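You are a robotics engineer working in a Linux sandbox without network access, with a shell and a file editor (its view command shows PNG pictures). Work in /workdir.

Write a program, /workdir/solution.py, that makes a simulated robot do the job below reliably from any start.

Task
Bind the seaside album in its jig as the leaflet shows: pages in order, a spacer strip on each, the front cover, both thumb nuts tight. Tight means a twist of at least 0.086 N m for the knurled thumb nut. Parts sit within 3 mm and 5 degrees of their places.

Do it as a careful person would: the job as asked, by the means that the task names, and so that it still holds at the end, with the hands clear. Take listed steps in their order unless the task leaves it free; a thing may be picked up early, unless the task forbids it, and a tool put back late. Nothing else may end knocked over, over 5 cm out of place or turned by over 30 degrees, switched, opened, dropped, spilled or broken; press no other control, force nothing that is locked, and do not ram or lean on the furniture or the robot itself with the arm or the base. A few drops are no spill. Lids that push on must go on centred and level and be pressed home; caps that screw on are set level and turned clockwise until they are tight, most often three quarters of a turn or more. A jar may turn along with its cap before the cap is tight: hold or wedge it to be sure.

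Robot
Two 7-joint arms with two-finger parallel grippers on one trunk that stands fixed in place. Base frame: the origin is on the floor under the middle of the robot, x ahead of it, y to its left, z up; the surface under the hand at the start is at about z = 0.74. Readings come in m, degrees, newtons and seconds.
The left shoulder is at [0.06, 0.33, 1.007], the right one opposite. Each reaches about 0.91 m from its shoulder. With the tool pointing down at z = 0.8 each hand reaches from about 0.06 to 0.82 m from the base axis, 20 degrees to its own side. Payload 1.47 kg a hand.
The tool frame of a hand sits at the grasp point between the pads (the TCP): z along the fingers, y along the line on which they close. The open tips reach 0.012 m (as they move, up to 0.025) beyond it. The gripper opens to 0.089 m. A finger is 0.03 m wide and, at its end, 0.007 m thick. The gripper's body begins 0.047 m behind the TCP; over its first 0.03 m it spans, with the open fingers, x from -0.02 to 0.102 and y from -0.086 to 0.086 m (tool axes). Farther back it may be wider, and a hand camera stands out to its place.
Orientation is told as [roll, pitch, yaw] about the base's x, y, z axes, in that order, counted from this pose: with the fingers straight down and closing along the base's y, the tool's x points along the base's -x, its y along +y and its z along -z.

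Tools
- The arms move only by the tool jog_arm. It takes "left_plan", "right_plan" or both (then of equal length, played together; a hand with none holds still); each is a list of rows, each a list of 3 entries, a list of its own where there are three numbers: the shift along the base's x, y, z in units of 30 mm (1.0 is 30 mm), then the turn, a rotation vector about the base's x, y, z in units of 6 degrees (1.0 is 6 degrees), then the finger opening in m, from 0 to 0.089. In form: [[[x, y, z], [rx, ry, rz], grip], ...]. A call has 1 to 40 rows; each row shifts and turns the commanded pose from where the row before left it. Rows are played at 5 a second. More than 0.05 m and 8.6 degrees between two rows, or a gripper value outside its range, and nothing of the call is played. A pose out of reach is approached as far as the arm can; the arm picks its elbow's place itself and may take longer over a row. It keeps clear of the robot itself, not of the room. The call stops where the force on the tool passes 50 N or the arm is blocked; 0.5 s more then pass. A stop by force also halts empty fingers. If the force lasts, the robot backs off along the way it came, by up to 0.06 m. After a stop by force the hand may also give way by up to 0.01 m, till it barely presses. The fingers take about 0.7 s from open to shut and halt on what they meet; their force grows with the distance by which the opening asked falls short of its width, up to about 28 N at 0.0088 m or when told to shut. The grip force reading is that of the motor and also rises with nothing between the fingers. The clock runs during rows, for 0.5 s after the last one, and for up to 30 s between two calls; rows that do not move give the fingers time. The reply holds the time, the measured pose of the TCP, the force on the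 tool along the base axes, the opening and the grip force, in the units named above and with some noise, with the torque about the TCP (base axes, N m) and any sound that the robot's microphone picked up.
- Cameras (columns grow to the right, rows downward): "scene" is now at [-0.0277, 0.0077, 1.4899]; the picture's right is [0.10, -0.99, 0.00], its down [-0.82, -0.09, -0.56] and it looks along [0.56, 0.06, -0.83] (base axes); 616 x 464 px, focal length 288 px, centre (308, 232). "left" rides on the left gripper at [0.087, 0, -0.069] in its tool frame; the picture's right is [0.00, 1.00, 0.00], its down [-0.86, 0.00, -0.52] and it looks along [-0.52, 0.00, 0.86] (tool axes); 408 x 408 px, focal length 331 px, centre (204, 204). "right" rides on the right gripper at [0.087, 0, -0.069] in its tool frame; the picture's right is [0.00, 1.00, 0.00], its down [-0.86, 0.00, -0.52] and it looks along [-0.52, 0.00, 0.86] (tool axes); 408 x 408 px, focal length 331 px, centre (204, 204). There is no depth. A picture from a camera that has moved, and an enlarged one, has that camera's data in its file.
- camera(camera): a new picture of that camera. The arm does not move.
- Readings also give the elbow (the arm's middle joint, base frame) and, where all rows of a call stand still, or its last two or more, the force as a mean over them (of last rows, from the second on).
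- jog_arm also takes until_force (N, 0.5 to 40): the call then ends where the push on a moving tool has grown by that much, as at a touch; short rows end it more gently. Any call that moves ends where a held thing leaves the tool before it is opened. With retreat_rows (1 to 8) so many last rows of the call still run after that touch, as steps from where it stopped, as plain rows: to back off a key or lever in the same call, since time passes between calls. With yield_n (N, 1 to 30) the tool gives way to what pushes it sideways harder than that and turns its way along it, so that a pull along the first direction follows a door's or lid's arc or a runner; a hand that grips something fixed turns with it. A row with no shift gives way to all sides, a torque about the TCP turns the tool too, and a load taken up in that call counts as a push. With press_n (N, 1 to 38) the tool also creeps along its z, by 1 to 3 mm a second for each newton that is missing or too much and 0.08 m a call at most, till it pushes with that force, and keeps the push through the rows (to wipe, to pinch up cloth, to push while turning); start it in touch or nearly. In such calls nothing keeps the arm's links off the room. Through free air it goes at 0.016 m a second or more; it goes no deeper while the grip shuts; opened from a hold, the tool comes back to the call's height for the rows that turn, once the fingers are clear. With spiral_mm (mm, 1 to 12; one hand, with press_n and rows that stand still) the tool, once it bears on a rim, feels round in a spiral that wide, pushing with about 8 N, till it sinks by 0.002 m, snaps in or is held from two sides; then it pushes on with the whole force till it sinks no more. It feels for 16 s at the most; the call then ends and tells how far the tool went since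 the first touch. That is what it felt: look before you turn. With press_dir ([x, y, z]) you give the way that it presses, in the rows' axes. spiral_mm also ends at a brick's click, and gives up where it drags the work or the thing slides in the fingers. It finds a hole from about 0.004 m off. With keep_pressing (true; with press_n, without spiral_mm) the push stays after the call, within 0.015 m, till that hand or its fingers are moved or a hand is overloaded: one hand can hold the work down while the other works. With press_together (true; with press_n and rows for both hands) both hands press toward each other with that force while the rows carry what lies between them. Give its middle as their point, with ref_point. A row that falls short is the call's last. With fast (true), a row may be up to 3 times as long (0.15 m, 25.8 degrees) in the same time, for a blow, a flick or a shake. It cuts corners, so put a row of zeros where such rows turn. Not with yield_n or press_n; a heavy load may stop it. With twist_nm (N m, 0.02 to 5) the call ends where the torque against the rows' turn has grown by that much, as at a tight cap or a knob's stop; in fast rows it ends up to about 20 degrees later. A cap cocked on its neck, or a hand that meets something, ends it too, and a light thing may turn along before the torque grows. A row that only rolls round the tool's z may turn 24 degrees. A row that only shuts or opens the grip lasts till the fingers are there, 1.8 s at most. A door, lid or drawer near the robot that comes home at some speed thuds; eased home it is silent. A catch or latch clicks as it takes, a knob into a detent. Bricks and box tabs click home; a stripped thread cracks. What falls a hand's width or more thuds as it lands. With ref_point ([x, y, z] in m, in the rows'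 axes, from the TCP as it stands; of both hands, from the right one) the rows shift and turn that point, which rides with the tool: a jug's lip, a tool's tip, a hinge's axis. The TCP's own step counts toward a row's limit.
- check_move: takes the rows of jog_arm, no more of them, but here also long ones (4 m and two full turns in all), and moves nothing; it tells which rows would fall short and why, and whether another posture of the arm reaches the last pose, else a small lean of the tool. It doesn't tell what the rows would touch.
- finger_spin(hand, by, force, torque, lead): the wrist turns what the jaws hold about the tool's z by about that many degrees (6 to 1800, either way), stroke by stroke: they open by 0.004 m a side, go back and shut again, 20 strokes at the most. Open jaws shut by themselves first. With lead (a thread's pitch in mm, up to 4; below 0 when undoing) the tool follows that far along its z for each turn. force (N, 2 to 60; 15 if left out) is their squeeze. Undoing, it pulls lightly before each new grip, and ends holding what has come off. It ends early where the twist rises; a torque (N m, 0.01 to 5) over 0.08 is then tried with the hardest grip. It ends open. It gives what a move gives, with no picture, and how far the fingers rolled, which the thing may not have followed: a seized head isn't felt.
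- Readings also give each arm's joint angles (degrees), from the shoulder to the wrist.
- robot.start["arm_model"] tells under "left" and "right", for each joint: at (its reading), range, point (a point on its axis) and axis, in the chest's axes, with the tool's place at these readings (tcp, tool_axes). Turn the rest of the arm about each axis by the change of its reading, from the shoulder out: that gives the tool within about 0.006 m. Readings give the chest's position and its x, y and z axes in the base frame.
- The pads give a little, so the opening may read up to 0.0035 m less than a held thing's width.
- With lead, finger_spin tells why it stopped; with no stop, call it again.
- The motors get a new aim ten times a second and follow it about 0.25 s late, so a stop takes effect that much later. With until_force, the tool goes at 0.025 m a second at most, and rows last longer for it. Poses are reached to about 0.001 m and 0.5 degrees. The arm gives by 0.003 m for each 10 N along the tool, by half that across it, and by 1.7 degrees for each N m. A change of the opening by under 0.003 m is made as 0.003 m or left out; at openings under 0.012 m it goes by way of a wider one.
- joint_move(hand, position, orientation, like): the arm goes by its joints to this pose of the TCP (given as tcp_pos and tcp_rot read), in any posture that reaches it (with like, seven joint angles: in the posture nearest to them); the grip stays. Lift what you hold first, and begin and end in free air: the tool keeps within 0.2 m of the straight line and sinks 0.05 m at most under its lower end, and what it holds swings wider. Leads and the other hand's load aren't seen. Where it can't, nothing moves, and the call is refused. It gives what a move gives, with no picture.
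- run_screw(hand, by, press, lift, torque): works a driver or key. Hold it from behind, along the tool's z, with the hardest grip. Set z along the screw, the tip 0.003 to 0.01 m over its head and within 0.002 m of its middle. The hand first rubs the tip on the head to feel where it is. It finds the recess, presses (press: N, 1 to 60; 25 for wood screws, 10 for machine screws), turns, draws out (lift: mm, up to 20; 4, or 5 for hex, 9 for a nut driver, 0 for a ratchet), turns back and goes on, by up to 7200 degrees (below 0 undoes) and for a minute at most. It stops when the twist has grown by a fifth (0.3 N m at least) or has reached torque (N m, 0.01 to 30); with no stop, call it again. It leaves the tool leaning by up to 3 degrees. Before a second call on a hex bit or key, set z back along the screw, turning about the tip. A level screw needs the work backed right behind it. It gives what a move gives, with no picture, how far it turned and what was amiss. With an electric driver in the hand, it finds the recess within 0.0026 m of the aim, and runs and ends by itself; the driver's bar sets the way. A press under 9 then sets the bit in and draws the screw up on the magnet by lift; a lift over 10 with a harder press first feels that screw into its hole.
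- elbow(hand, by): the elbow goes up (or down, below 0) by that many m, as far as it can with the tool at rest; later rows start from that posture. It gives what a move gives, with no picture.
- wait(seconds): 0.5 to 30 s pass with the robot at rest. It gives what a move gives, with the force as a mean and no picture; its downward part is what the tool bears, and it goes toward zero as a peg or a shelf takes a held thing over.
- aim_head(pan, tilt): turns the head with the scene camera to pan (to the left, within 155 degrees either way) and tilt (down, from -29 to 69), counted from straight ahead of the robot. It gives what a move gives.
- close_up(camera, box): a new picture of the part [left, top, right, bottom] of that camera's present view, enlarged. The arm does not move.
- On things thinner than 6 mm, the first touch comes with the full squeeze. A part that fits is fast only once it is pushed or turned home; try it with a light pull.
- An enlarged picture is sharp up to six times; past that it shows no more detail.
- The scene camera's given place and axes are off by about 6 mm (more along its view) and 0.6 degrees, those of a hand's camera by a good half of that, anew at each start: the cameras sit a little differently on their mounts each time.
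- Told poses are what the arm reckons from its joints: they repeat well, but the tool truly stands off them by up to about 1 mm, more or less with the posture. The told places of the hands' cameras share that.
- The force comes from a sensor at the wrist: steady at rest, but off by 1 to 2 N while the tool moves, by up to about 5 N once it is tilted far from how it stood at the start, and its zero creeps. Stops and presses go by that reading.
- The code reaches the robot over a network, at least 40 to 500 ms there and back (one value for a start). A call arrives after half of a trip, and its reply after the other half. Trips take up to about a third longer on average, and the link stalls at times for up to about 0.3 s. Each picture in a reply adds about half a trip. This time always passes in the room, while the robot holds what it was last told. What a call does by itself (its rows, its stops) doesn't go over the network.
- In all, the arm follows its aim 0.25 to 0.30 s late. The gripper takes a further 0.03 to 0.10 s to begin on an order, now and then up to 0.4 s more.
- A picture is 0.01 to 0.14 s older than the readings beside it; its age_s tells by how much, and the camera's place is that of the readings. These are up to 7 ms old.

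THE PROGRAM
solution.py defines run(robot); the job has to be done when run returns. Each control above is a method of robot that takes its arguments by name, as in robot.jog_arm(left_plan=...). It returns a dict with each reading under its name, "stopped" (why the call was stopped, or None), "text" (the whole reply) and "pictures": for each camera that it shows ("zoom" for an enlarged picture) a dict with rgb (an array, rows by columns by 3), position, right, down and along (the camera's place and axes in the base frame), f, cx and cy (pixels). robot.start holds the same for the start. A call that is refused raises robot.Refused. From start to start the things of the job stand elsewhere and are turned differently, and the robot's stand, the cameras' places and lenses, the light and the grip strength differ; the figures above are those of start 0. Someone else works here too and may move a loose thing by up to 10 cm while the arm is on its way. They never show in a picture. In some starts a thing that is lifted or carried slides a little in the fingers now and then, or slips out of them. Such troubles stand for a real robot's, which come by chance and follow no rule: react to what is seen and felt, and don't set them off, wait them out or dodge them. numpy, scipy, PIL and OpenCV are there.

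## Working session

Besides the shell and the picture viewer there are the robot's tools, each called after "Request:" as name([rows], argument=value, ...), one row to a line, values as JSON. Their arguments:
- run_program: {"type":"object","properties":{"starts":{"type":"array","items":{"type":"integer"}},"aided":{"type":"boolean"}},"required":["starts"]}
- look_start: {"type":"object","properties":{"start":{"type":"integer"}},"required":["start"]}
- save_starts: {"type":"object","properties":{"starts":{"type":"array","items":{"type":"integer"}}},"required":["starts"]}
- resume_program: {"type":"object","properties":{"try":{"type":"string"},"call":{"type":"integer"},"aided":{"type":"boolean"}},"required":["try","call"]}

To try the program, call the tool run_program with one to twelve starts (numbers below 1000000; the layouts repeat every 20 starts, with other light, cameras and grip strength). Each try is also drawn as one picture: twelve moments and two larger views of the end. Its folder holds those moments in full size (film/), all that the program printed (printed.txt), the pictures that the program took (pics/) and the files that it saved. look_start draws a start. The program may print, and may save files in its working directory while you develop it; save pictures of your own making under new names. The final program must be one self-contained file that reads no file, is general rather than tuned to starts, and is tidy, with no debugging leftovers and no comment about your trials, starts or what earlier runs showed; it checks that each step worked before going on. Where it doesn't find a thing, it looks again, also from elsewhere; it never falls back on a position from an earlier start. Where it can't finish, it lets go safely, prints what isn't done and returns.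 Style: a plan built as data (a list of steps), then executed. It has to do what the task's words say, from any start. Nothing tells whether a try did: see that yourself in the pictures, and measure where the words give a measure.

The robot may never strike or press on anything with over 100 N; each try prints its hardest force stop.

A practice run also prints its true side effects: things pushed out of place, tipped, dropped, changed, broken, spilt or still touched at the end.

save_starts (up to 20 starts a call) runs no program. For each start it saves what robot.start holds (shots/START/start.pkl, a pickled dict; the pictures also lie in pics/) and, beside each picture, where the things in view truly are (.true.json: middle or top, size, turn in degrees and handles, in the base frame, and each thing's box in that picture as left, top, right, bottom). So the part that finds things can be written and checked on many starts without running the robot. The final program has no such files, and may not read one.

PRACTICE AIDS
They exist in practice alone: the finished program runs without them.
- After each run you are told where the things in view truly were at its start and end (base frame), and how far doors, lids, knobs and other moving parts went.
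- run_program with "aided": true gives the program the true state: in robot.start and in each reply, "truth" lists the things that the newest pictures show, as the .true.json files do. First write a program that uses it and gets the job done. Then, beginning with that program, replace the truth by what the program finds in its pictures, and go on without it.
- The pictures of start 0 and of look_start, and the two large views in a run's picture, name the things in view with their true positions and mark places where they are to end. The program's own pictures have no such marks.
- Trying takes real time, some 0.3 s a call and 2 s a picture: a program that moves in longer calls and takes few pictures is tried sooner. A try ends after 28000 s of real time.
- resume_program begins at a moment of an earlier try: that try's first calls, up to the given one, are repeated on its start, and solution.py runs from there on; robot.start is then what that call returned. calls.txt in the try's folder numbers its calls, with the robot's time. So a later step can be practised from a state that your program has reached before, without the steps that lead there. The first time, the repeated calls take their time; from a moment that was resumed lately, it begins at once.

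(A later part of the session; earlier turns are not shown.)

```bash
cd /workdir/dev; cat p5_job.py; cat devhook.py
```

```text
# ---------------------------------------------------------------------------------------------
# The job

NEAR, FAR = 0, 1
CARD_TILT = rot("x", -13)


def card_grip(card):
    """The tool's pose in a card's frame: one corner of the pads takes the margin at its side."""
    axes = rot("z", -24) @ np.array([[-1, 0, 0], [0, 0, 1], [0, 1, 0]])
    return pose((-card.width / 2 - 0.0105, 0.091 - card.length / 2 - POST_OFFSET, -card.thickness / 2), axes)


class Binder:
    def __init__(self, robot):
        self.robot = robot
        self.room, readings = Room(), dict(robot.start)
        self.left = Arm(robot, "left", readings, self.room)
        self.right = Arm(robot, "right", readings, self.room)
        self.left.other, self.right.other = self.right, self.left
        self.jig = self.posts = self.order = self.slots = None

    def set_posts(self, posts):
        self.posts = posts
        self.jig = posts @ pose((0, -POST_OFFSET, -POST_HEIGHT))
        self.room.boxes = [(self.jig, (-0.066, -0.085, -0.04), (0.066, 0.085, 0.035)),
                           (self.jig, (-0.066, -0.32, -0.04), (0.066, -0.12, 0.13)),
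                           (self.jig, (0.16, -0.3, -0.04), (0.37, 0.3, 0.235))]

    # Getting to know the bench

    def find_jig(self):
        picture = Picture(self.robot.start["pictures"]["scene"])
        jig = find_back_cover(picture)
        if jig is None:
            raise Trouble("the jig is not in sight")
        self.set_posts(jig @ pose((0, POST_OFFSET, POST_HEIGHT)))
        centres = ball_centres(self.right.shoulder, self.right.posture[None])[0]
        self.room.wall_y = min(find_bench_end(picture, jig), (centres[:, 1] - BALL_RADIUS).min())

    def park_right(self):
        self.right.reach(self.jig @ pose((-0.05, -0.46, 0.27), rot("y", -24) @ TOOL_DOWN))

    def park_left(self):
        self.left.glide(self.jig @ hand_down((-0.06, 0.36, 0.2), 180))

    def read_leaflet(self):
        self.park_right()
        self.park_left()
        whole = Picture(self.robot.camera(camera="scene")["pictures"]["scene"])
        corners = apply(self.jig @ LEAFLET, [(x, y, 0) for x in (-0.17, 0.17) for y in (-0.27, 0.27)])
        reply = self.robot.close_up(camera="scene", box=whole.box_round(corners, 0.02))
        self.order = find_page_order(Picture(reply["pictures"]["zoom"]), self.jig)
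        if self.order is None:
            raise Trouble("the leaflet cannot be read")

    def see_tips(self, reach, slack):
        """A picture of the posts and the places of their tips in it."""
        picture = self.left.look(apply(self.posts, PAIR), reach + 0.006)
        pairs = find_pairs(picture, self.posts, (SPACING / 2 + reach, reach), TIP_RADIUS, slack)
        pairs = [pair for pair in pairs if (pair[1] - pair[0]) @ self.posts[:3, 0] > 0.9 * SPACING]
        return picture, pairs[0] if pairs else None

    def watching(self):
        """Where the left hand stands while the right one threads a card."""
        return self.posts @ self.left.viewing((0, 0.035, 0.17), 90, 4)

    def over_posts(self):
        return self.posts @ hand_down((-0.035, -0.01, 0.06), 180)

    def find_posts(self):
        left = self.left
        left.glide(self.watching())
        picture, tips = self.see_tips(0.035, 0.006)
        if tips is None:
            raise Trouble("the posts are not in sight")
        self.set_posts(pair_frame(at_true_range(picture, tips)))
        height = fingertip(0)
        left.glide(self.jig @ hand_down((0, 0.04, 0.1), 90))
        left.grip(0)
        left.move(self.jig @ hand_down((0, 0.04, height + 0.012), 90))
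        if not left.feel(self.jig @ hand_down((0, 0.04, height - 0.015), 90), 3):
            raise Trouble("the back cover is not where it was seen")
        face = left.pose[2, 3] - height
        print("face", face, self.jig[2, 3])
        left.move(shifted(left.aim, (0, 0, 0.08)))
        left.grip(FULLY_OPEN)
        self.set_posts(shifted(self.posts, (0, 0, face - self.jig[2, 3])))

    def calibrate(self):
        """Fits the left camera's mount and the posts' place to views from several sides."""
        left, sightings = self.left, []
        views = [self.posts @ hand_down((0, 0.055, 0.07), 90), self.watching(),
                 self.posts @ hand_down((-0.025, 0.025, 0.08), 135),
                 self.posts @ left.viewing((0, 0, 0.15), 180), self.over_posts()]
        for view in views:
            left.glide(view)
            picture, tips = self.see_tips(0.014, 0.006)
            if tips is not None:
                sightings.append((picture.frame, apply(np.linalg.inv(picture.frame), tips)))

        def unpack(values):
            turn = Rotation.from_rotvec(values[3:6], degrees=True).as_matrix()
            return (pose(values[:3] / 1000, turn),
                    self.posts @ pose((*values[6:8] / 1000, 0), rot("z", values[8])))

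        def misses(values):
            correction, posts = unpack(values)
            rows = [values[:3] / 3, values[3:6] / 0.35]
            for frame, seen in sightings:
                true = apply(np.linalg.inv(frame @ correction) @ posts, PAIR)
                rows.append((seen * true[:, 2:] / seen[:, 2:] - true)[:, :2].ravel() / 0.00025)
            return np.concatenate(rows)

        fit = least_squares(misses, np.zeros(9), loss="soft_l1", f_scale=2)
        print("calibration", len(sightings), fit.x, abs(fit.fun[6:]).max() / 4)
        if len(sightings) < 4 or np.median(abs(fit.fun)) > 2:
            raise Trouble("the views of the posts do not agree")
        left.correction, posts = unpack(fit.x)
        self.set_posts(posts)

    def read_rack(self):
        left = self.left
        left.glide(self.jig @ left.viewing((-0.08, -0.05, 0.27), 90, 35))
        faces = left.look()
        left.glide(self.jig @ left.viewing((-0.066, -0.23, 0.29), 180))
        ends = apply(self.jig, [(-0.065, -0.11, SLOT_TOP), (-0.065, -0.35, SLOT_TOP)])
        slots = find_slots(left.look(ends), self.jig, len(PAGES) + 1)
        self.slots = slots and find_cards(faces, slots)
        if not self.slots:
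            raise Trouble("the cards are not seen in the rack")

    def measure_posts(self, view):
        self.left.glide(view)
        _, tips = self.see_tips(0.005, 0.001)
        if tips is None:
            raise Trouble("the posts' tips do not show")
        print("posts", (apply(np.linalg.inv(self.posts), tips) - PAIR)[:, :2].ravel() * 1000)
        self.posts = pair_frame(tips)

    # Pages and cover

    def card_at(self, height):
        """A held card's frame with its holes over the posts, so high above their tips."""
        return self.posts @ pose((0, 0, height), CARD_TILT)

    def add_card(self, level):
        right = self.right
        card = [*self.order, COVER][level]
        hold = card_grip(card)
        standing = pose((0, card.thickness / 2, card.length / 2 - POST_OFFSET), rot("x", -90))
        grasp = self.slots[card] @ standing @ hold
        before, lifted = grasp @ pose((0, 0, -0.04)), shifted(grasp, (0, 0, 0.18))
        high = self.card_at(0.115) @ pose((0, -0.01, 0))
        bottom = max(-0.008, LAYER * level + 0.0075 - POST_HEIGHT)
        carry = [lifted, high @ hold, self.card_at(0.04) @ hold, self.card_at(0.016) @ hold]
        away = -0.04 * self.posts[:3, 0]
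        self.measure_posts(self.watching())
        right.glide(shifted(before, (0, 0, 0.1)),
                    onward=[before, grasp, *carry, shifted(self.card_at(bottom) @ hold, away)])
        right.grip(0.018)
        right.move(before)
        if right.feel(grasp, 4, 0.005):
            raise Trouble(f"the fingers do not go round the {card.name}")
        if right.grip(0) < 0.001:
            raise Trouble(f"the {card.name} is not in its slot")
        print(card.name, "grip force", right.force)
        if right.feel(shifted(right.aim, (0, 0, 0.03)), 15, 0.005):
            raise Trouble(f"the {card.name} sticks in its slot")
        right.move(*carry, step=0.025)
        for attempt in range(4):
            for height in (0.016, 0.008):
                if attempt or height < 0.016:
                    right.move(self.card_at(height) @ hold, step=0.005)
                hold = self.measure_card(right.pose @ np.linalg.inv(hold), right.pose)
            right.move(self.card_at(0.005) @ hold, step=0.002)
            if not right.feel(self.card_at(bottom) @ hold, 3):
                break
        else:
            raise Trouble(f"the {card.name} does not go on the posts")
        self.left.look(apply(self.posts, PAIR), 0.012)
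        if right.grip(0.015) < 0.012:
            raise Trouble("the fingers do not open")
        right.move(shifted(right.aim, away), step=0.004)
        right.move(shifted(right.aim, (0, 0, 0.1)), lifted)
        self.measure_posts(self.over_posts())

    def measure_card(self, expected, tool):
        picture = self.left.look(apply(expected, PAIR), 0.02)
        pairs = find_pairs(picture, expected, (SPACING / 2 + 0.02, 0.02), HOLE_RADIUS, 0.004)
        if not pairs:
            raise Trouble("the card's holes do not show")
        seen = pair_frame(at_true_range(picture, pairs[0]), expected[:3, 2])
        print("card", *difference(expected, seen), "to posts", *difference(self.posts, seen))
        return np.linalg.inv(seen) @ tool

    # Spacer strips

    def find_strip(self):
        left = self.left
        plane = self.jig @ pose((0.02, 0.22, STRIP_TOP))
        left.glide(plane @ left.viewing((0, 0, 0.25), 180))
        pairs = find_pairs(left.look(), plane, (0.12, 0.14), HOLE_RADIUS, 0.002, 0.75)
        if not pairs:
            raise Trouble("no spacer strip is in sight")
        strip = pair_frame(min(pairs, key=lambda pair: length(pair.mean(0) - self.posts[:3, 3])))
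        left.glide(strip @ hand_down((0, 0, 0.08), 180))
        pairs = find_pairs(left.look(apply(strip, PAIR), 0.015), strip, (0.05, 0.015), HOLE_RADIUS, 0.002)
        if not pairs:
            raise Trouble("the spacer strip is gone")
        return pair_frame(pairs[0])

    def add_strip(self, level):
        left = self.left
        strip = self.find_strip()
        hold = hand_down((0, 0, fingertip(STRIP_WIDTH) - STRIP_THICKNESS - 0.004), 180)
        left.grip(0.034)
        left.move(shifted(strip @ hold, (0, 0, 0.012)))
        if left.feel(strip @ hold, 3, 0.003):
            raise Trouble("the fingers do not go round the strip")
        if left.grip(0.016) < 0.018:
            raise Trouble("the strip is not in the fingers")
        hold = np.linalg.inv(strip) @ left.pose
        left.move(shifted(left.aim, (0, 0, 0.075)), self.posts @ pose((0, 0, 0.025)) @ hold)
        seat = LAYER * (level + 1) - POST_HEIGHT
        for attempt in range(4):
            left.move(self.posts @ pose((0, 0, 0.018)) @ hold, step=0.005)
            expected = left.pose @ np.linalg.inv(hold)
            pairs = find_pairs(left.look(apply(expected, PAIR), 0.012), expected, (0.047, 0.006), HOLE_RADIUS, 0.004)
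            if not pairs:
                raise Trouble("the strip's holes do not show")
            seen = pair_frame(pairs[0], expected[:3, 2])
            print("strip", *difference(expected, seen), length(pairs[0][0] - pairs[0][1]), apply(np.linalg.inv(left.pose), seen[:3, 3]) * 1000)
            hold = np.linalg.inv(seen) @ left.pose
            left.move(self.posts @ pose((0, 0, 0.006)) @ hold, step=0.004)
            touched = left.feel(self.posts @ pose((0, 0, seat - 0.002)) @ hold, 3)
            gap = (left.pose @ np.linalg.inv(hold))[2, 3] - self.posts[2, 3] - seat
            print("strip down", touched, gap)
            if gap < 0.007:
                break
        else:
            raise Trouble("the strip does not go on the posts")
        left.move(shifted(left.aim, (0, 0, 0.0015)), step=0.002)
        left.grip(0.026)
        left.move(shifted(left.aim, (0, 0, 0.07)))
        left.grip(FULLY_OPEN)

    # Nuts

    def find_nut(self):
        left = self.left
        plane = self.jig @ pose((-0.1, 0.2, MAT + NUT_HEIGHT))
        left.glide(plane @ left.viewing((0, 0, 0.25), 180))
        nuts = find_nuts(left.look(), plane, (0.12, 0.14))
        if not nuts:
            raise Trouble("no nut is in sight")
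        nut = pose(min(nuts, key=lambda nut: length(nut - self.posts[:3, 3])), self.jig[:3, :3])
        left.glide(nut @ hand_down((0, 0, 0.07), 180))
        nuts = find_nuts(left.look(nut[:3, 3], 0.025), nut, (0.015, 0.015))
        if not nuts:
            raise Trouble("the nut is gone")
        return pose(nuts[0], nut[:3, :3])

    def add_nut(self, side):
        left = self.left
        post = self.posts @ pose(PAIR[side])
        left.glide(post @ hand_down((-0.06, 0, 0.06), 180))
        tips, _ = find_circles(left.look(post[:3, 3], 0.015), post, (0.004, 0.004), TIP_RADIUS, 0.65)
        if not len(tips):
            raise Trouble("the post's tip does not show")
        print("post", (tips[0] - post[:3, 3]) * 1000)
        post = pose(tips[0], post[:3, :3])
        nut = self.find_nut()
        hold = hand_down((0, 0, fingertip(NUT_WIDTH) - 0.01), 180)
        left.grip(0.04)
        left.move(shifted(nut @ hold, (0, 0, 0.015)))
        if left.feel(nut @ hold, 3, 0.003):
            raise Trouble("the fingers do not go round the nut")
        if left.grip(0.014) < 0.016:
            raise Trouble("the nut is not in the fingers")
        hold = np.linalg.inv(nut) @ left.pose
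        left.move(shifted(left.aim, (0, 0, 0.085)), post @ pose((0, 0, 0.035)) @ hold)
        left.move(post @ pose((0, 0, NUT_HEIGHT + 0.012)) @ hold, step=0.005)
        expected = left.pose @ np.linalg.inv(hold)
        nuts = find_nuts(left.look(expected[:3, 3], 0.02), expected, (0.01, 0.003))
        if not nuts:
            raise Trouble("the nut does not show in the fingers")
        print("nut", (nuts[0] - expected[:3, 3]) * 1000, apply(np.linalg.inv(left.pose), nuts[0]) * 1000)
        hold = np.linalg.inv(pose(nuts[0], expected[:3, :3])) @ left.pose
        left.move(post @ pose((0, 0, NUT_HEIGHT + 0.003)) @ hold, step=0.003)
        depth = lambda: post[2, 3] + NUT_HEIGHT - (left.pose @ np.linalg.inv(hold))[2, 3]
        left.feel(post @ pose((0, 0, NUT_HEIGHT - 0.009)) @ hold, 4)
        print("nut depth", depth())
        if depth() < 0.004:
            left.play([], 0, 10, press_n=8, spiral_mm=3)
            print("nut depth after spiral", depth())
        for _ in range(4):
            reply = left.call("finger_spin", hand="left", by=1080, lead=0.7, torque=0.13)
            print("spin", reply["stopped"], depth(), left.force)
            if reply["stopped"]:
                break
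        left.opening = 0.03
        left.grip(0.0)
        stopped = left.play([left.aim @ pose(axes=rot("z", 25))], 0.005, 1, twist_nm=0.11)
        print("twist", stopped, left.torque)
        left.call("wait", seconds=0.5)
        print("twist", left.torque)
        left.grip(0.03)
        left.move(shifted(left.aim, (0, 0, 0.06)))
        left.grip(FULLY_OPEN)

    def clear_hands(self):
        self.left.glide(self.watching())
        self.left.look()
        self.park_left()
        self.robot.camera(camera="scene")


def make_plan():
    plan = [("finding the jig", Binder.find_jig), ("reading the leaflet", Binder.read_leaflet),
            ("finding the posts", Binder.find_posts), ("setting the camera", Binder.calibrate),
            ("finding the cards", Binder.read_rack)]
    for level in range(len(PAGES)):
        plan += [(f"page {level + 1}", Binder.add_card, level),
                 (f"spacer strip {level + 1}", Binder.add_strip, level)]
    return plan + [("the front cover", Binder.add_card, len(PAGES)),
                   ("the far nut", Binder.add_nut, FAR), ("the near nut", Binder.add_nut, NEAR),
                   ("clearing the hands", Binder.clear_hands)]


def run(robot):
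    binder, plan = Binder(robot), make_plan()
    for number, (name, action, *arguments) in enumerate(plan):
        try:
            print("==", name)
            action(binder, *arguments)
        except (Trouble, robot.Refused) as trouble:
            print(f"Stopped at {name}: {trouble}.")
            print("Not done:", ", ".join(step[0] for step in plan[number:]))
            return
    print("The album is bound.")

# ---- development hooks
import json as _json, time as _time
from PIL import Image as _Image
np.set_printoptions(precision=4,suppress=True,linewidth=220)
_lf=open('log.txt','w')
_print=print
def _lp(*a): _print(*a,file=_lf,flush=True)
def print(*a,**k):
    if str(a[0]).startswith(('Stopped','The album','Not done','cpu','!')): _print(*a,**k)
    _lp('>>',*a)
class _Log:
    def __init__(s,robot):
        s._r=robot; s.start=robot.start; s.Refused=robot.Refused; s.n=0; s.last=dict(robot.start); s.tag=''
    def __getattr__(s,name):
        f=getattr(s._r,name)
        def g(**kw):
            s.n+=1
            try: r=f(**kw)
            except s.Refused as e:
                _lp(s.n,name,'REFUSED',e); raise
            if name in('camera','close_up'):
                pic=list(r['pictures'].values())[0]
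                d={k:(v.tolist() if isinstance(v,np.ndarray) else v) for k,v in pic.items() if k!='rgb'}
                d['state']={k:v for k,v in s.last.items() if k.startswith(('left','right'))}; d['truth']=r.get('truth'); d['camera']=kw['camera']
                nm=f"p{s.n:03d}"; _Image.fromarray(pic['rgb']).save(nm+'.png'); _json.dump(d,open(nm+'.json','w'))
                _lp(s.n,name,kw.get('camera'),kw.get('box',''))
            elif name=='check_move': _lp(s.n,name,r['text'])
            else:
                s.last.update(r)
                h=kw.get('hand') or ('right' if 'right_plan' in kw else 'left')
                q=np.array(r[h+'_joint angles']); q[3]=180-q[3]
                if h=='left': q[::2]*=-1
                extra=[l for l in r['text'].split('\n') if not l.startswith(('left','right','time','chest','head','stops so','hardest','stopped'))]
                opt={k:v for k,v in kw.items() if k not in('hand','position','orientation','like','left_plan','right_plan')}
                lk=''
                if 'like' in kw:
                    w=np.array(kw['like']); w[3]=180-w[3]
                    if h=='left': w[::2]*=-1
                    lk=f' dq={abs(w-q).max():.0f}'
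                _lp(f"{s.n} {name[:5]} {h[0]} t={r['time']} p={r[h+'_tcp_pos']} r={r[h+'_tcp_rot']} F={r[h+'_wrist_force']} T={r[h+'_ft_torque']} w={r[h+'_gripper_width']} g={r[h+'_grasp_force']} q={q.round().astype(int).tolist()}{lk}",opt or '',('STOP '+str(r['stopped']).replace('the force on the tool changed by as much as was asked; the commanded pose now lies on the row\'s line, as far along as the tool got','touch')) if r['stopped'] else '',extra or '')
            return r
        return g
_run=run
def run(robot):
    t=_time.process_time()
    try: _run(_Log(robot))
    finally: print('cpu',round(_time.process_time()-t,1))
```

```bash
cd /workdir/dev; cat lg.sh util.py mock.py v5.py; ls ../runs | tail -30; grep -n "== the far nut" ../runs/015_start1003/log.txt; sed -n '/== the far nut/,$p' ../runs/015_start1003/log.txt | cut -c1-330
```

```text
#!/bin/bash
# lg.sh dir from to
awk -v a=$2 -v b=$3 '{ if ($1+0>0) n=$1+0; if (n>=a && n<=b) print }' /workdir/runs/$1/log.txt | sed -E 's/ q=\[[^]]*\]//; s/, /,/g; s/stopped in row/row/; s/the commanded pose is now the measured one//' | cut -c1-${4:-230}
import json, pickle, numpy as np, cv2
from PIL import Image, ImageDraw
def loadpic(path):
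    path=path.replace('.png','').replace('.json','')
    p=json.load(open(path+'.json'))
    for k in ('position','right','down','along'): p[k]=np.array(p[k])
    p['rgb']=np.array(Image.open(path+'.png').convert('RGB'))
    return p
def start(i): return pickle.load(open(f'/workdir/shots/{i}/start.pkl','rb'))
def truth(i):
    th={}
    for c in ['scene','left','right']:
        for t in json.load(open(f'/workdir/shots/{i}/pics/000_{c}.true.json'))['things']:
            th[(t['name'],tuple(t['centre']))]=t
    return list(th.values())
def jig(i): return np.array([t for t in truth(i) if t['name']=='album back cover'][0]['centre'][:2])
def ray(p,u,v): return p['along']+(u-p['cx'])/p['f']*p['right']+(v-p['cy'])/p['f']*p['down']
def onz(p,u,v,z):
    d=ray(p,u,v); return p['position']+d*(z-p['position'][2])/d[2]
def proj(p,X):
    d=np.asarray(X,float)-p['position']; w=d@p['along']
    return np.stack([p['cx']+p['f']*(d@p['right'])/w,p['cy']+p['f']*(d@p['down'])/w],-1)
def ortho(p,z,x0,x1,y0,y1,res):
    xs=np.arange(x1,x0,-res); ys=np.arange(y1,y0,-res)
    X,Y=np.meshgrid(xs,ys,indexing='ij')
    uv=proj(p,np.stack([X,Y,np.full_like(X,z)],-1)).astype(np.float32)-0.5
    return cv2.remap(p['rgb'],uv[...,0],uv[...,1],cv2.INTER_LINEAR)
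def mont(ims,n,name,scale=1):
    ims=[Image.fromarray(i) if isinstance(i,np.ndarray) else (Image.open(i) if isinstance(i,str) else i) for i in ims]
    if scale!=1: ims=[i.resize((int(i.size[0]*scale),int(i.size[1]*scale)),Image.LANCZOS) for i in ims]
    W=max(i.size[0] for i in ims);H=max(i.size[1] for i in ims)
    M=Image.new('RGB',(W*n,H*((len(ims)+n-1)//n)))
    for k,i in enumerate(ims): M.paste(i,(k%n*W,k//n*H))
    M.save(name)
import util, numpy as np
def load(*parts):
    ns={}; exec(compile(''.join(open('/workdir/dev/'+p).read() for p in parts),'sol','exec'),ns); return type('S',(),{k:(staticmethod(v) if callable(v) and not isinstance(v,type) else v) for k,v in ns.items() if not k.startswith('__')}),ns
class Mock:
    class Refused(Exception): pass
    def __init__(s,S,i):
        s.S=S; s.start=util.start(i); s.start['truth']=util.truth(i); s.st=dict(s.start); s.sh={'left':np.array([.06,.33,1.007]),'right':np.array([.06,-.33,1.007])}; s.nj=0
    def sg(s,h): m=-1 if h=='left' else 1; return np.array([m,1,m,-1,m,1,m])
    def q(s,h): return np.radians(np.array([0,0,0,180,0,0,0])+s.sg(h)*s.st[h+'_joint angles'])
    def setq(s,h,q):
        P=s.S.tool_poses(s.sh[h],q[None])[0]
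        s.st[h+'_joint angles']=list((np.degrees(q)-[0,0,0,180,0,0,0])*s.sg(h)); s.st[h+'_tcp_pos']=list(P[:3,3].round(4))
        s.st[h+'_tcp_rot']=list(s.S.Rotation.from_matrix(P[:3,:3]@s.S.TOOL_DOWN).as_euler('xyz',degrees=True).round(1))
        s.st['stopped']=None; s.st['text']=''; return dict(s.st)
    def jog_arm(s,left_plan=None,right_plan=None,**kw):
        h='left' if left_plan else 'right'; P=s.S.tool_poses(s.sh[h],s.q(h)[None])[0]; ps=[]
        for d,r,g in left_plan or right_plan:
            P=s.S.pose(P[:3,3]+np.array(d)*.03,s.S.Rotation.from_rotvec(np.array(r)*6,degrees=True).as_matrix()@P[:3,:3]); ps.append(P)
        s.st[h+'_gripper_width']=g
        return s.setq(h,s.S.follow(s.sh[h],s.q(h)[None],ps)[0,-1])
    def joint_move(s,hand,position,orientation,like):
        s.nj+=1; s.st[hand+'_joint angles']=like; return s.setq(hand,s.q(hand))
    def camera(s,camera): return {'pictures':{camera:s.start['pictures'][camera]}}
    def close_up(s,camera,box): return {'pictures':{'zoom':s.start['pictures'][camera]}}
    def wait(s,seconds): return dict(s.st)
    def check_move(s,**kw): return {'text':''}
from util import *
import mock,sys,glob
S,ns=mock.load('p0_head.py','p1_geom.py','p3_pic.py','p4_find.py')
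np.set_printoptions(precision=3,suppress=True,linewidth=200)
def one(s,d):
    p=S.Picture(d); J=jig(s%20); F=S.find_back_cover(p)
    if F is None: print(s,None); F=S.pose((*J,.778))
    print(s,((F[:2,3]-J)*1e3).round(),round(S.heading(F[:3,0]),1),'wall',round((S.find_bench_end(p,F)-J[1])*1e3),end=' | ')
    return F
for s in range(20): one(s,start(s)['pictures']['scene'])
print()
ns['print']=lambda n,_,u,l,h: print(n[:4],round(u*1e3),round(l*1e3),h,end=' ')
for s in (21,45,66,87,110,131,155,178,194,217):
    F=one(s,loadpic(f'/workdir/runs/011_start{s}/p032'))
    o=S.find_page_order(S.Picture(loadpic(f'/workdir/runs/011_start{s}/p033')),F); print(o and [c.name[0] for c in o])
006_start14
007_start14
008_start14
009_start14
010_start14
011_start110
011_start131
011_start155
011_start178
011_start194
011_start21
011_start217
011_start45
011_start66
011_start87
012_start1000
012_start1010
013_start1000
013_start1010
014_start1000
014_start1001
014_start1010
015_start1002
015_start1003
015_start1006
015_start1007
015_start1011
015_start1014
015_start1015
015_start1018
254:>> == the far nut
>> == the far nut
201 jog_a l t=345.6 p=[0.3764, 0.0458, 0.8699] r=[0.1, 0.3, 179.9] F=[-0.3, -0.1, 0.0] T=[0.01, -0.05, 0.0] w=0.0876 g=0.1 q=[-120, -3, 78, 45, 4, 45, -45]   
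202 close_up left [170, 46, 243, 119]
>> post [-0.1891  0.108   0.    ]
203 joint l t=348.1 p=[0.3678, -0.1411, 1.1045] r=[62.6, 8.4, -166.2] F=[-0.1, -0.1, -0.5] T=[-0.02, -0.13, -0.07] w=0.0876 g=0.0 q=[-112, -19, 46, 48, -66, -2, -1] dq=4   
204 joint l t=350.2 p=[0.2618, 0.1822, 0.9081] r=[0.4, 31.1, -179.7] F=[-0.2, -0.2, -0.5] T=[0.03, -0.06, -0.02] w=0.0876 g=0.1 q=[-96, -26, 17, 19, -128, -52, 63] dq=3   
205 camera left 
206 joint l t=352.9 p=[0.295, 0.1411, 0.8321] r=[0.1, 0.0, -179.8] F=[-0.4, 0.0, -0.4] T=[0.0, -0.06, 0.0] w=0.0876 g=0.1 q=[-152, -30, 97, 45, -140, -49, 97] dq=5   
207 close_up left [157, 152, 256, 251]
208 jog_a l t=354.6 p=[0.295, 0.1414, 0.8321] r=[0.1, 0.0, -179.8] F=[-0.4, -0.1, -0.2] T=[0.02, -0.06, 0.0] w=0.04 g=0.1 q=[-152, -30, 97, 45, -140, -49, 97]   
209 jog_a l t=355.8 p=[0.2952, 0.1413, 0.7921] r=[0.1, -0.1, 179.8] F=[-0.3, -0.3, -0.3] T=[0.04, -0.05, 0.0] w=0.04 g=0.0 q=[-160, -32, 106, 43, -133, -44, 92]   
210 jog_a l t=357.6 p=[0.2956, 0.1411, 0.7774] r=[0.1, -0.1, 179.7] F=[-0.3, -0.4, -0.2] T=[0.05, -0.04, 0.0] w=0.04 g=0.0 q=[-163, -32, 110, 43, -131, -42, 90] {'until_force': 3}  
211 jog_a l t=359.1 p=[0.2957, 0.141, 0.7774] r=[0.1, -0.1, 179.8] F=[-0.3, -0.2, 0.0] T=[0.05, -0.04, 0.0] w=0.0184 g=17.7 q=[-163, -32, 110, 43, -131, -42, 90]   
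212 jog_a l t=361.7 p=[0.4367, 0.0458, 0.8602] r=[-0.1, 0.0, 179.6] F=[-0.2, 0.1, -0.5] T=[-0.01, -0.03, 0.0] w=0.0184 g=18.2 q=[-176, -62, 101, 89, -118, -80, 99]   
213 jog_a l t=362.9 p=[0.4355, 0.0463, 0.851] r=[0.0, 0.0, 179.6] F=[-0.3, -0.1, 0.0] T=[0.02, -0.04, 0.0] w=0.0184 g=18.4 q=[-175, -63, 102, 88, -117, -79, 99]   
214 close_up left [154, 225, 261, 332]
>> nut [0.4934 0.3509 0.0015] [ 0.3839 -0.5725 15.1449]
215 jog_a l t=364.8 p=[0.4353, 0.0456, 0.8409] r=[0.0, -0.1, 179.6] F=[0.1, 0.0, -0.2] T=[0.01, 0.01, -0.01] w=0.0184 g=18.4 q=[-176, -64, 102, 88, -116, -78, 98]   
216 jog_a l t=367.3 p=[0.4356, 0.0459, 0.8338] r=[0.0, 0.0, 179.6] F=[-0.2, 0.2, 0.4] T=[0.01, -0.04, 0.0] w=0.0184 g=18.4 q=[-176, -64, 103, 87, -116, -77, 98] {'until_force': 4} STOP stopped in row 10 (left hand): touch 
>> nut depth 0.004598376953522054
217 finge l t=435.4 p=[0.4362, 0.0467, 0.8319] r=[-0.6, -0.1, 179.2] F=[-0.3, -0.2, -0.1] T=[0.04, -0.04, 0.01] w=0.0284 g=0.1 q=[-174, -77, 91, 86, -103, -89, 93] {'by': 1080, 'lead': 0.7, 'torque': 0.13}  ['fingers rolled: 1080.0', 'strokes: 7']
>> spin None 0.006492198543790462 [-0.3 -0.2 -0.1]
218 finge l t=503.9 p=[0.435, 0.0461, 0.8302] r=[-1.2, 0.2, 178.6] F=[0.0, -0.1, -0.2] T=[0.02, 0.01, 0.0] w=0.0288 g=0.0 q=[-174, -78, 91, 86, -102, -89, 93] {'by': 1080, 'lead': 0.7, 'torque': 0.13}  ['fingers rolled: 1080.0', 'strokes: 7']
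>> spin None 0.008181633992303428 [ 0.  -0.1 -0.2]
219 finge l t=515.7 p=[0.4352, 0.046, 0.8302] r=[-0.9, -0.2, 162.1] F=[-0.3, -0.2, -0.3] T=[0.03, -0.04, 0.01] w=0.0276 g=0.0 q=[-174, -78, 90, 86, -101, -90, 110] {'by': 1080, 'lead': 0.7, 'torque': 0.13} STOP the twist at the wrist rose to the torque asked for ['fingers rolled: 11.0', 'strokes: 2']
>> spin the twist at the wrist rose to the torque asked for 0.008188764145823924 [-0.3 -0.2 -0.3]
220 jog_a l t=516.9 p=[0.4352, 0.046, 0.8302] r=[-1.0, -0.2, 162.1] F=[-0.2, -0.5, -0.2] T=[0.06, -0.02, 0.02] w=0.0176 g=23.0 q=[-174, -78, 90, 86, -101, -90, 110]   
221 jog_a l t=517.9 p=[0.4353, 0.0459, 0.8302] r=[-0.8, -0.2, 161.4] F=[-0.7, 0.1, 0.1] T=[-0.01, -0.03, -0.02] w=0.0176 g=22.8 q=[-174, -78, 90, 86, -102, -90, 110] {'twist_nm': 0.11} STOP stopped in row 2 (left hand): the torque grew by the amount asked; the commanded pose is now the measured one 
>> twist stopped in row 2 (left hand): the torque grew by the amount asked; the commanded pose is now the measured one [-0.01 -0.03 -0.02]
222 wait l t=519.0 p=[0.4353, 0.0459, 0.8302] r=[-0.8, -0.2, 161.4] F=[0.0, -0.4, -0.4] T=[0.02, 0.0, -0.02] w=0.0176 g=22.5 q=[-174, -78, 90, 86, -102, -90, 110] {'seconds': 0.5}  
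>> twist [ 0.02  0.   -0.02]
223 jog_a l t=520.2 p=[0.4352, 0.0459, 0.8302] r=[-0.8, -0.2, 161.4] F=[-0.4, -0.1, -0.4] T=[0.01, -0.08, 0.0] w=0.0296 g=0.1 q=[-174, -78, 90, 86, -102, -90, 110]   
224 jog_a l t=521.6 p=[0.4352, 0.0467, 0.8903] r=[-0.9, -0.2, 161.4] F=[-0.4, -0.5, -0.3] T=[0.08, -0.05, 0.0] w=0.0296 g=0.1 q=[-175, -67, 93, 90, -113, -88, 115]   
225 jog_a l t=523.0 p=[0.4353, 0.0467, 0.8902] r=[-0.9, -0.2, 161.4] F=[-0.4, -0.4, -0.6] T=[0.07, -0.05, 0.0] w=0.0884 g=0.0 q=[-175, -67, 93, 91, -113, -88, 115]   
>> == the near nut
226 joint l t=525.8 p=[0.4369, -0.0709, 1.173] r=[42.0, 80.5, -164.0] F=[0.0, -0.1, -0.6] T=[0.01, -0.17, -0.11] w=0.088 g=0.0 q=[-163, 18, 102, 46, -58, -35, 21] dq=4   
227 joint l t=528.2 p=[0.3062, 0.0472, 0.8695] r=[0.2, 0.2, -179.8] F=[0.1, -0.2, 0.1] T=[0.03, 0.01, 0.0] w=0.088 g=0.1 q=[-162, 24, 114, 36, -29, 50, -27] dq=4   
228 close_up left [174, 45, 247, 118]
>> post [-0.8286  0.0776  0.    ]
229 joint l t=530.2 p=[0.2866, -0.0954, 1.0058] r=[60.1, -40.2, 163.4] F=[-0.1, 0.0, -0.4] T=[0.02, -0.09, -0.06] w=0.0884 g=0.0 q=[-135, -13, 95, 52, -63, 66, -11] dq=4   
230 joint l t=532.7 p=[0.4742, 0.1062, 1.3873] r=[144.9, -9.7, 143.4] F=[0.5, 0.8, -0.1] T=[0.17, -0.28, -0.16] w=0.088 g=0.1 q=[-53, 6, 47, 64, -142, 125, -12] dq=61   
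231 joint l t=535.2 p=[0.4169, -0.0886, 1.0394] r=[79.0, -35.8, -153.1] F=[0.0, -0.2, -0.5] T=[0.0, -0.16, -0.12] w=0.088 g=0.1 q=[-70, -10, 27, 42, -135, 37, 24] dq=5   
232 joint l t=537.8 p=[0.2615, 0.1821, 0.9078] r=[0.0, 31.1, 179.9] F=[-0.2, -0.3, -0.4] T=[0.03, -0.06, -0.02] w=0.088 g=0.1 q=[-97, -25, 17, 19, -128, -52, 63] dq=2   
233 camera left 
234 jog_a l t=539.7 p=[0.2946, 0.22, 0.8331] r=[-0.1, 0.2, 180.0] F=[-0.5, -0.4, -0.3] T=[0.07, -0.07, 0.01] w=0.0884 g=0.2 q=[-124, -20, 86, 38, -150, -43, 119]   
235 close_up left [157, 151, 255, 249]
236 jog_a l t=541.4 p=[0.2949, 0.2203, 0.8329] r=[-0.2, -0.2, -179.9] F=[-0.2, -0.3, -0.3] T=[0.05, -0.02, 0.01] w=0.0396 g=0.0 q=[-125, -21, 88, 38, -149, -44, 119]   
237 jog_a l t=542.6 p=[0.2951, 0.221, 0.7918] r=[-0.1, -0.1, -179.8] F=[-0.2, -0.1, -0.2] T=[0.03, -0.02, 0.01] w=0.0396 g=0.1 q=[-139, -22, 102, 36, -142, -37, 112]   
238 jog_a l t=544.4 p=[0.2956, 0.221, 0.777] r=[-0.1, -0.1, -179.8] F=[-0.5, -0.4, 0.0] T=[0.05, -0.07, 0.01] w=0.0396 g=0.1 q=[-145, -23, 108, 35, -140, -35, 109] {'until_force': 3}  
239 jog_a l t=545.6 p=[0.2957, 0.221, 0.7771] r=[-0.1, -0.1, -179.8] F=[-0.3, -0.2, -0.1] T=[0.06, -0.04, 0.01] w=0.0184 g=18.6 q=[-145, -23, 108, 35, -140, -35, 109]   
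240 jog_a l t=548.5 p=[0.3654, 0.0453, 0.8603] r=[-0.1, -0.1, -179.8] F=[-0.3, -0.1, -0.5] T=[0.01, -0.03, 0.0] w=0.0184 g=18.1 q=[-175, -47, 108, 74, -131, -67, 94]   
241 jog_a l t=549.9 p=[0.3659, 0.0462, 0.8497] r=[-0.1, -0.1, -179.8] F=[-0.4, -0.2, -0.3] T=[0.04, -0.07, 0.0] w=0.0184 g=18.3 q=[-176, -47, 108, 73, -130, -66, 94]   
242 close_up left [154, 227, 261, 334]
>> nut [0.8824 0.6362 0.    ] [ 0.3582 -0.7995 14.8473]
243 jog_a l t=551.5 p=[0.3645, 0.0455, 0.8409] r=[-0.1, -0.1, -179.8] F=[-0.3, -0.3, -0.5] T=[0.05, -0.04, 0.0] w=0.0184 g=18.6 q=[-175, -49, 107, 72, -127, -66, 92]   
244 jog_a l t=553.2 p=[0.3645, 0.0453, 0.8379] r=[-0.1, -0.1, -179.8] F=[0.0, -0.2, 0.1] T=[0.05, -0.02, 0.0] w=0.0184 g=18.8 q=[-176, -50, 107, 72, -127, -66, 91] {'until_force': 4} STOP stopped in row 5 (left hand): touch 
>> nut depth 0.000200000000000089
245 jog_a l t=570.5 p=[0.3685, 0.0471, 0.8259] r=[-0.1, -0.3, -179.4] F=[2.7, -6.0, 5.7] T=[-0.06, -0.1, 0.01] w=0.0176 g=15.7 q=[-175, -53, 106, 72, -123, -67, 89] {'press_n': 8, 'spiral_mm': 3}  ['the left tool went since the first touch: [0.0039, 0.0019, -0.0118]']
>> nut depth after spiral 0.012201069607650772
246 finge l t=582.7 p=[0.3683, 0.0451, 0.826] r=[0.0, -0.2, 148.5] F=[-0.4, 0.0, -0.4] T=[0.0, -0.06, 0.0] w=0.0272 g=0.1 q=[-173, -60, 100, 71, -116, -72, 116] {'by': 1080, 'lead': 0.7, 'torque': 0.13} STOP the twist at the wrist rose to the torque asked for ['fingers rolled: 22.0', 'strokes: 2']
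>> spin the twist at the wrist rose to the torque asked for 0.01210197539908442 [-0.4  0.  -0.4]
247 jog_a l t=583.9 p=[0.3683, 0.0451, 0.826] r=[0.0, -0.2, 148.5] F=[-0.1, 0.0, -0.2] T=[0.02, -0.03, 0.01] w=0.0172 g=22.7 q=[-173, -60, 100, 71, -116, -72, 116]   
248 jog_a l t=586.0 p=[0.3678, 0.0445, 0.8263] r=[0.1, -0.1, 137.8] F=[-0.1, -0.9, -0.4] T=[0.02, -0.07, -0.03] w=0.0172 g=23.2 q=[-173, -62, 98, 71, -115, -74, 126] {'twist_nm': 0.11} STOP stopped in row 7 (left hand): the torque grew by the amount asked; the commanded pose is now the measured one 
>> twist stopped in row 7 (left hand): the torque grew by the amount asked; the commanded pose is now the measured one [ 0.02 -0.07 -0.03]
249 wait l t=587.1 p=[0.3678, 0.0445, 0.8263] r=[0.1, -0.1, 137.8] F=[-0.2, -0.6, -0.5] T=[0.03, -0.04, -0.01] w=0.0172 g=22.8 q=[-173, -62, 99, 71, -115, -74, 126] {'seconds': 0.5}  
>> twist [ 0.03 -0.04 -0.01]
250 jog_a l t=588.3 p=[0.3678, 0.0446, 0.8263] r=[0.1, -0.1, 137.8] F=[-0.4, 0.1, -0.5] T=[-0.01, -0.06, 0.0] w=0.0304 g=0.2 q=[-173, -62, 99, 71, -115, -74, 126]   
251 jog_a l t=589.7 p=[0.3679, 0.0445, 0.8867] r=[0.1, -0.1, 137.8] F=[-0.2, -0.3, -0.5] T=[0.06, -0.04, 0.0] w=0.0304 g=0.0 q=[-171, -59, 92, 74, -119, -80, 128]   
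252 jog_a l t=591.1 p=[0.3679, 0.0445, 0.8865] r=[0.1, -0.1, 137.8] F=[-0.5, -0.2, -0.6] T=[0.04, -0.08, 0.0] w=0.088 g=0.2 q=[-171, -59, 92, 74, -119, -80, 128]   
>> == clearing the hands
253 joint l t=593.3 p=[0.4481, -0.1142, 1.0086] r=[-44.1, 36.1, 71.0] F=[-0.2, -0.1, -0.4] T=[0.01, -0.11, -0.06] w=0.088 g=0.1 q=[-166, -14, 102, 53, -72, -19, 118] dq=4   
254 joint l t=595.6 p=[0.4013, 0.1127, 0.8731] r=[-0.2, 34.9, 90.0] F=[-0.1, -0.3, -0.2] T=[0.04, -0.06, -0.03] w=0.088 g=0.1 q=[-144, 14, 126, 33, -65, 50, 119] dq=6   
255 camera left 
256 jog_a l t=599.0 p=[0.3407, 0.3405, 0.9797] r=[0.2, 0.3, 179.9] F=[-0.3, -0.1, -0.2] T=[0.03, -0.06, 0.0] w=0.088 g=0.0 q=[-122, 56, 138, 34, -34, 83, 37]   
257 camera scene 
>> The album is bound.
>> cpu 8.4
```

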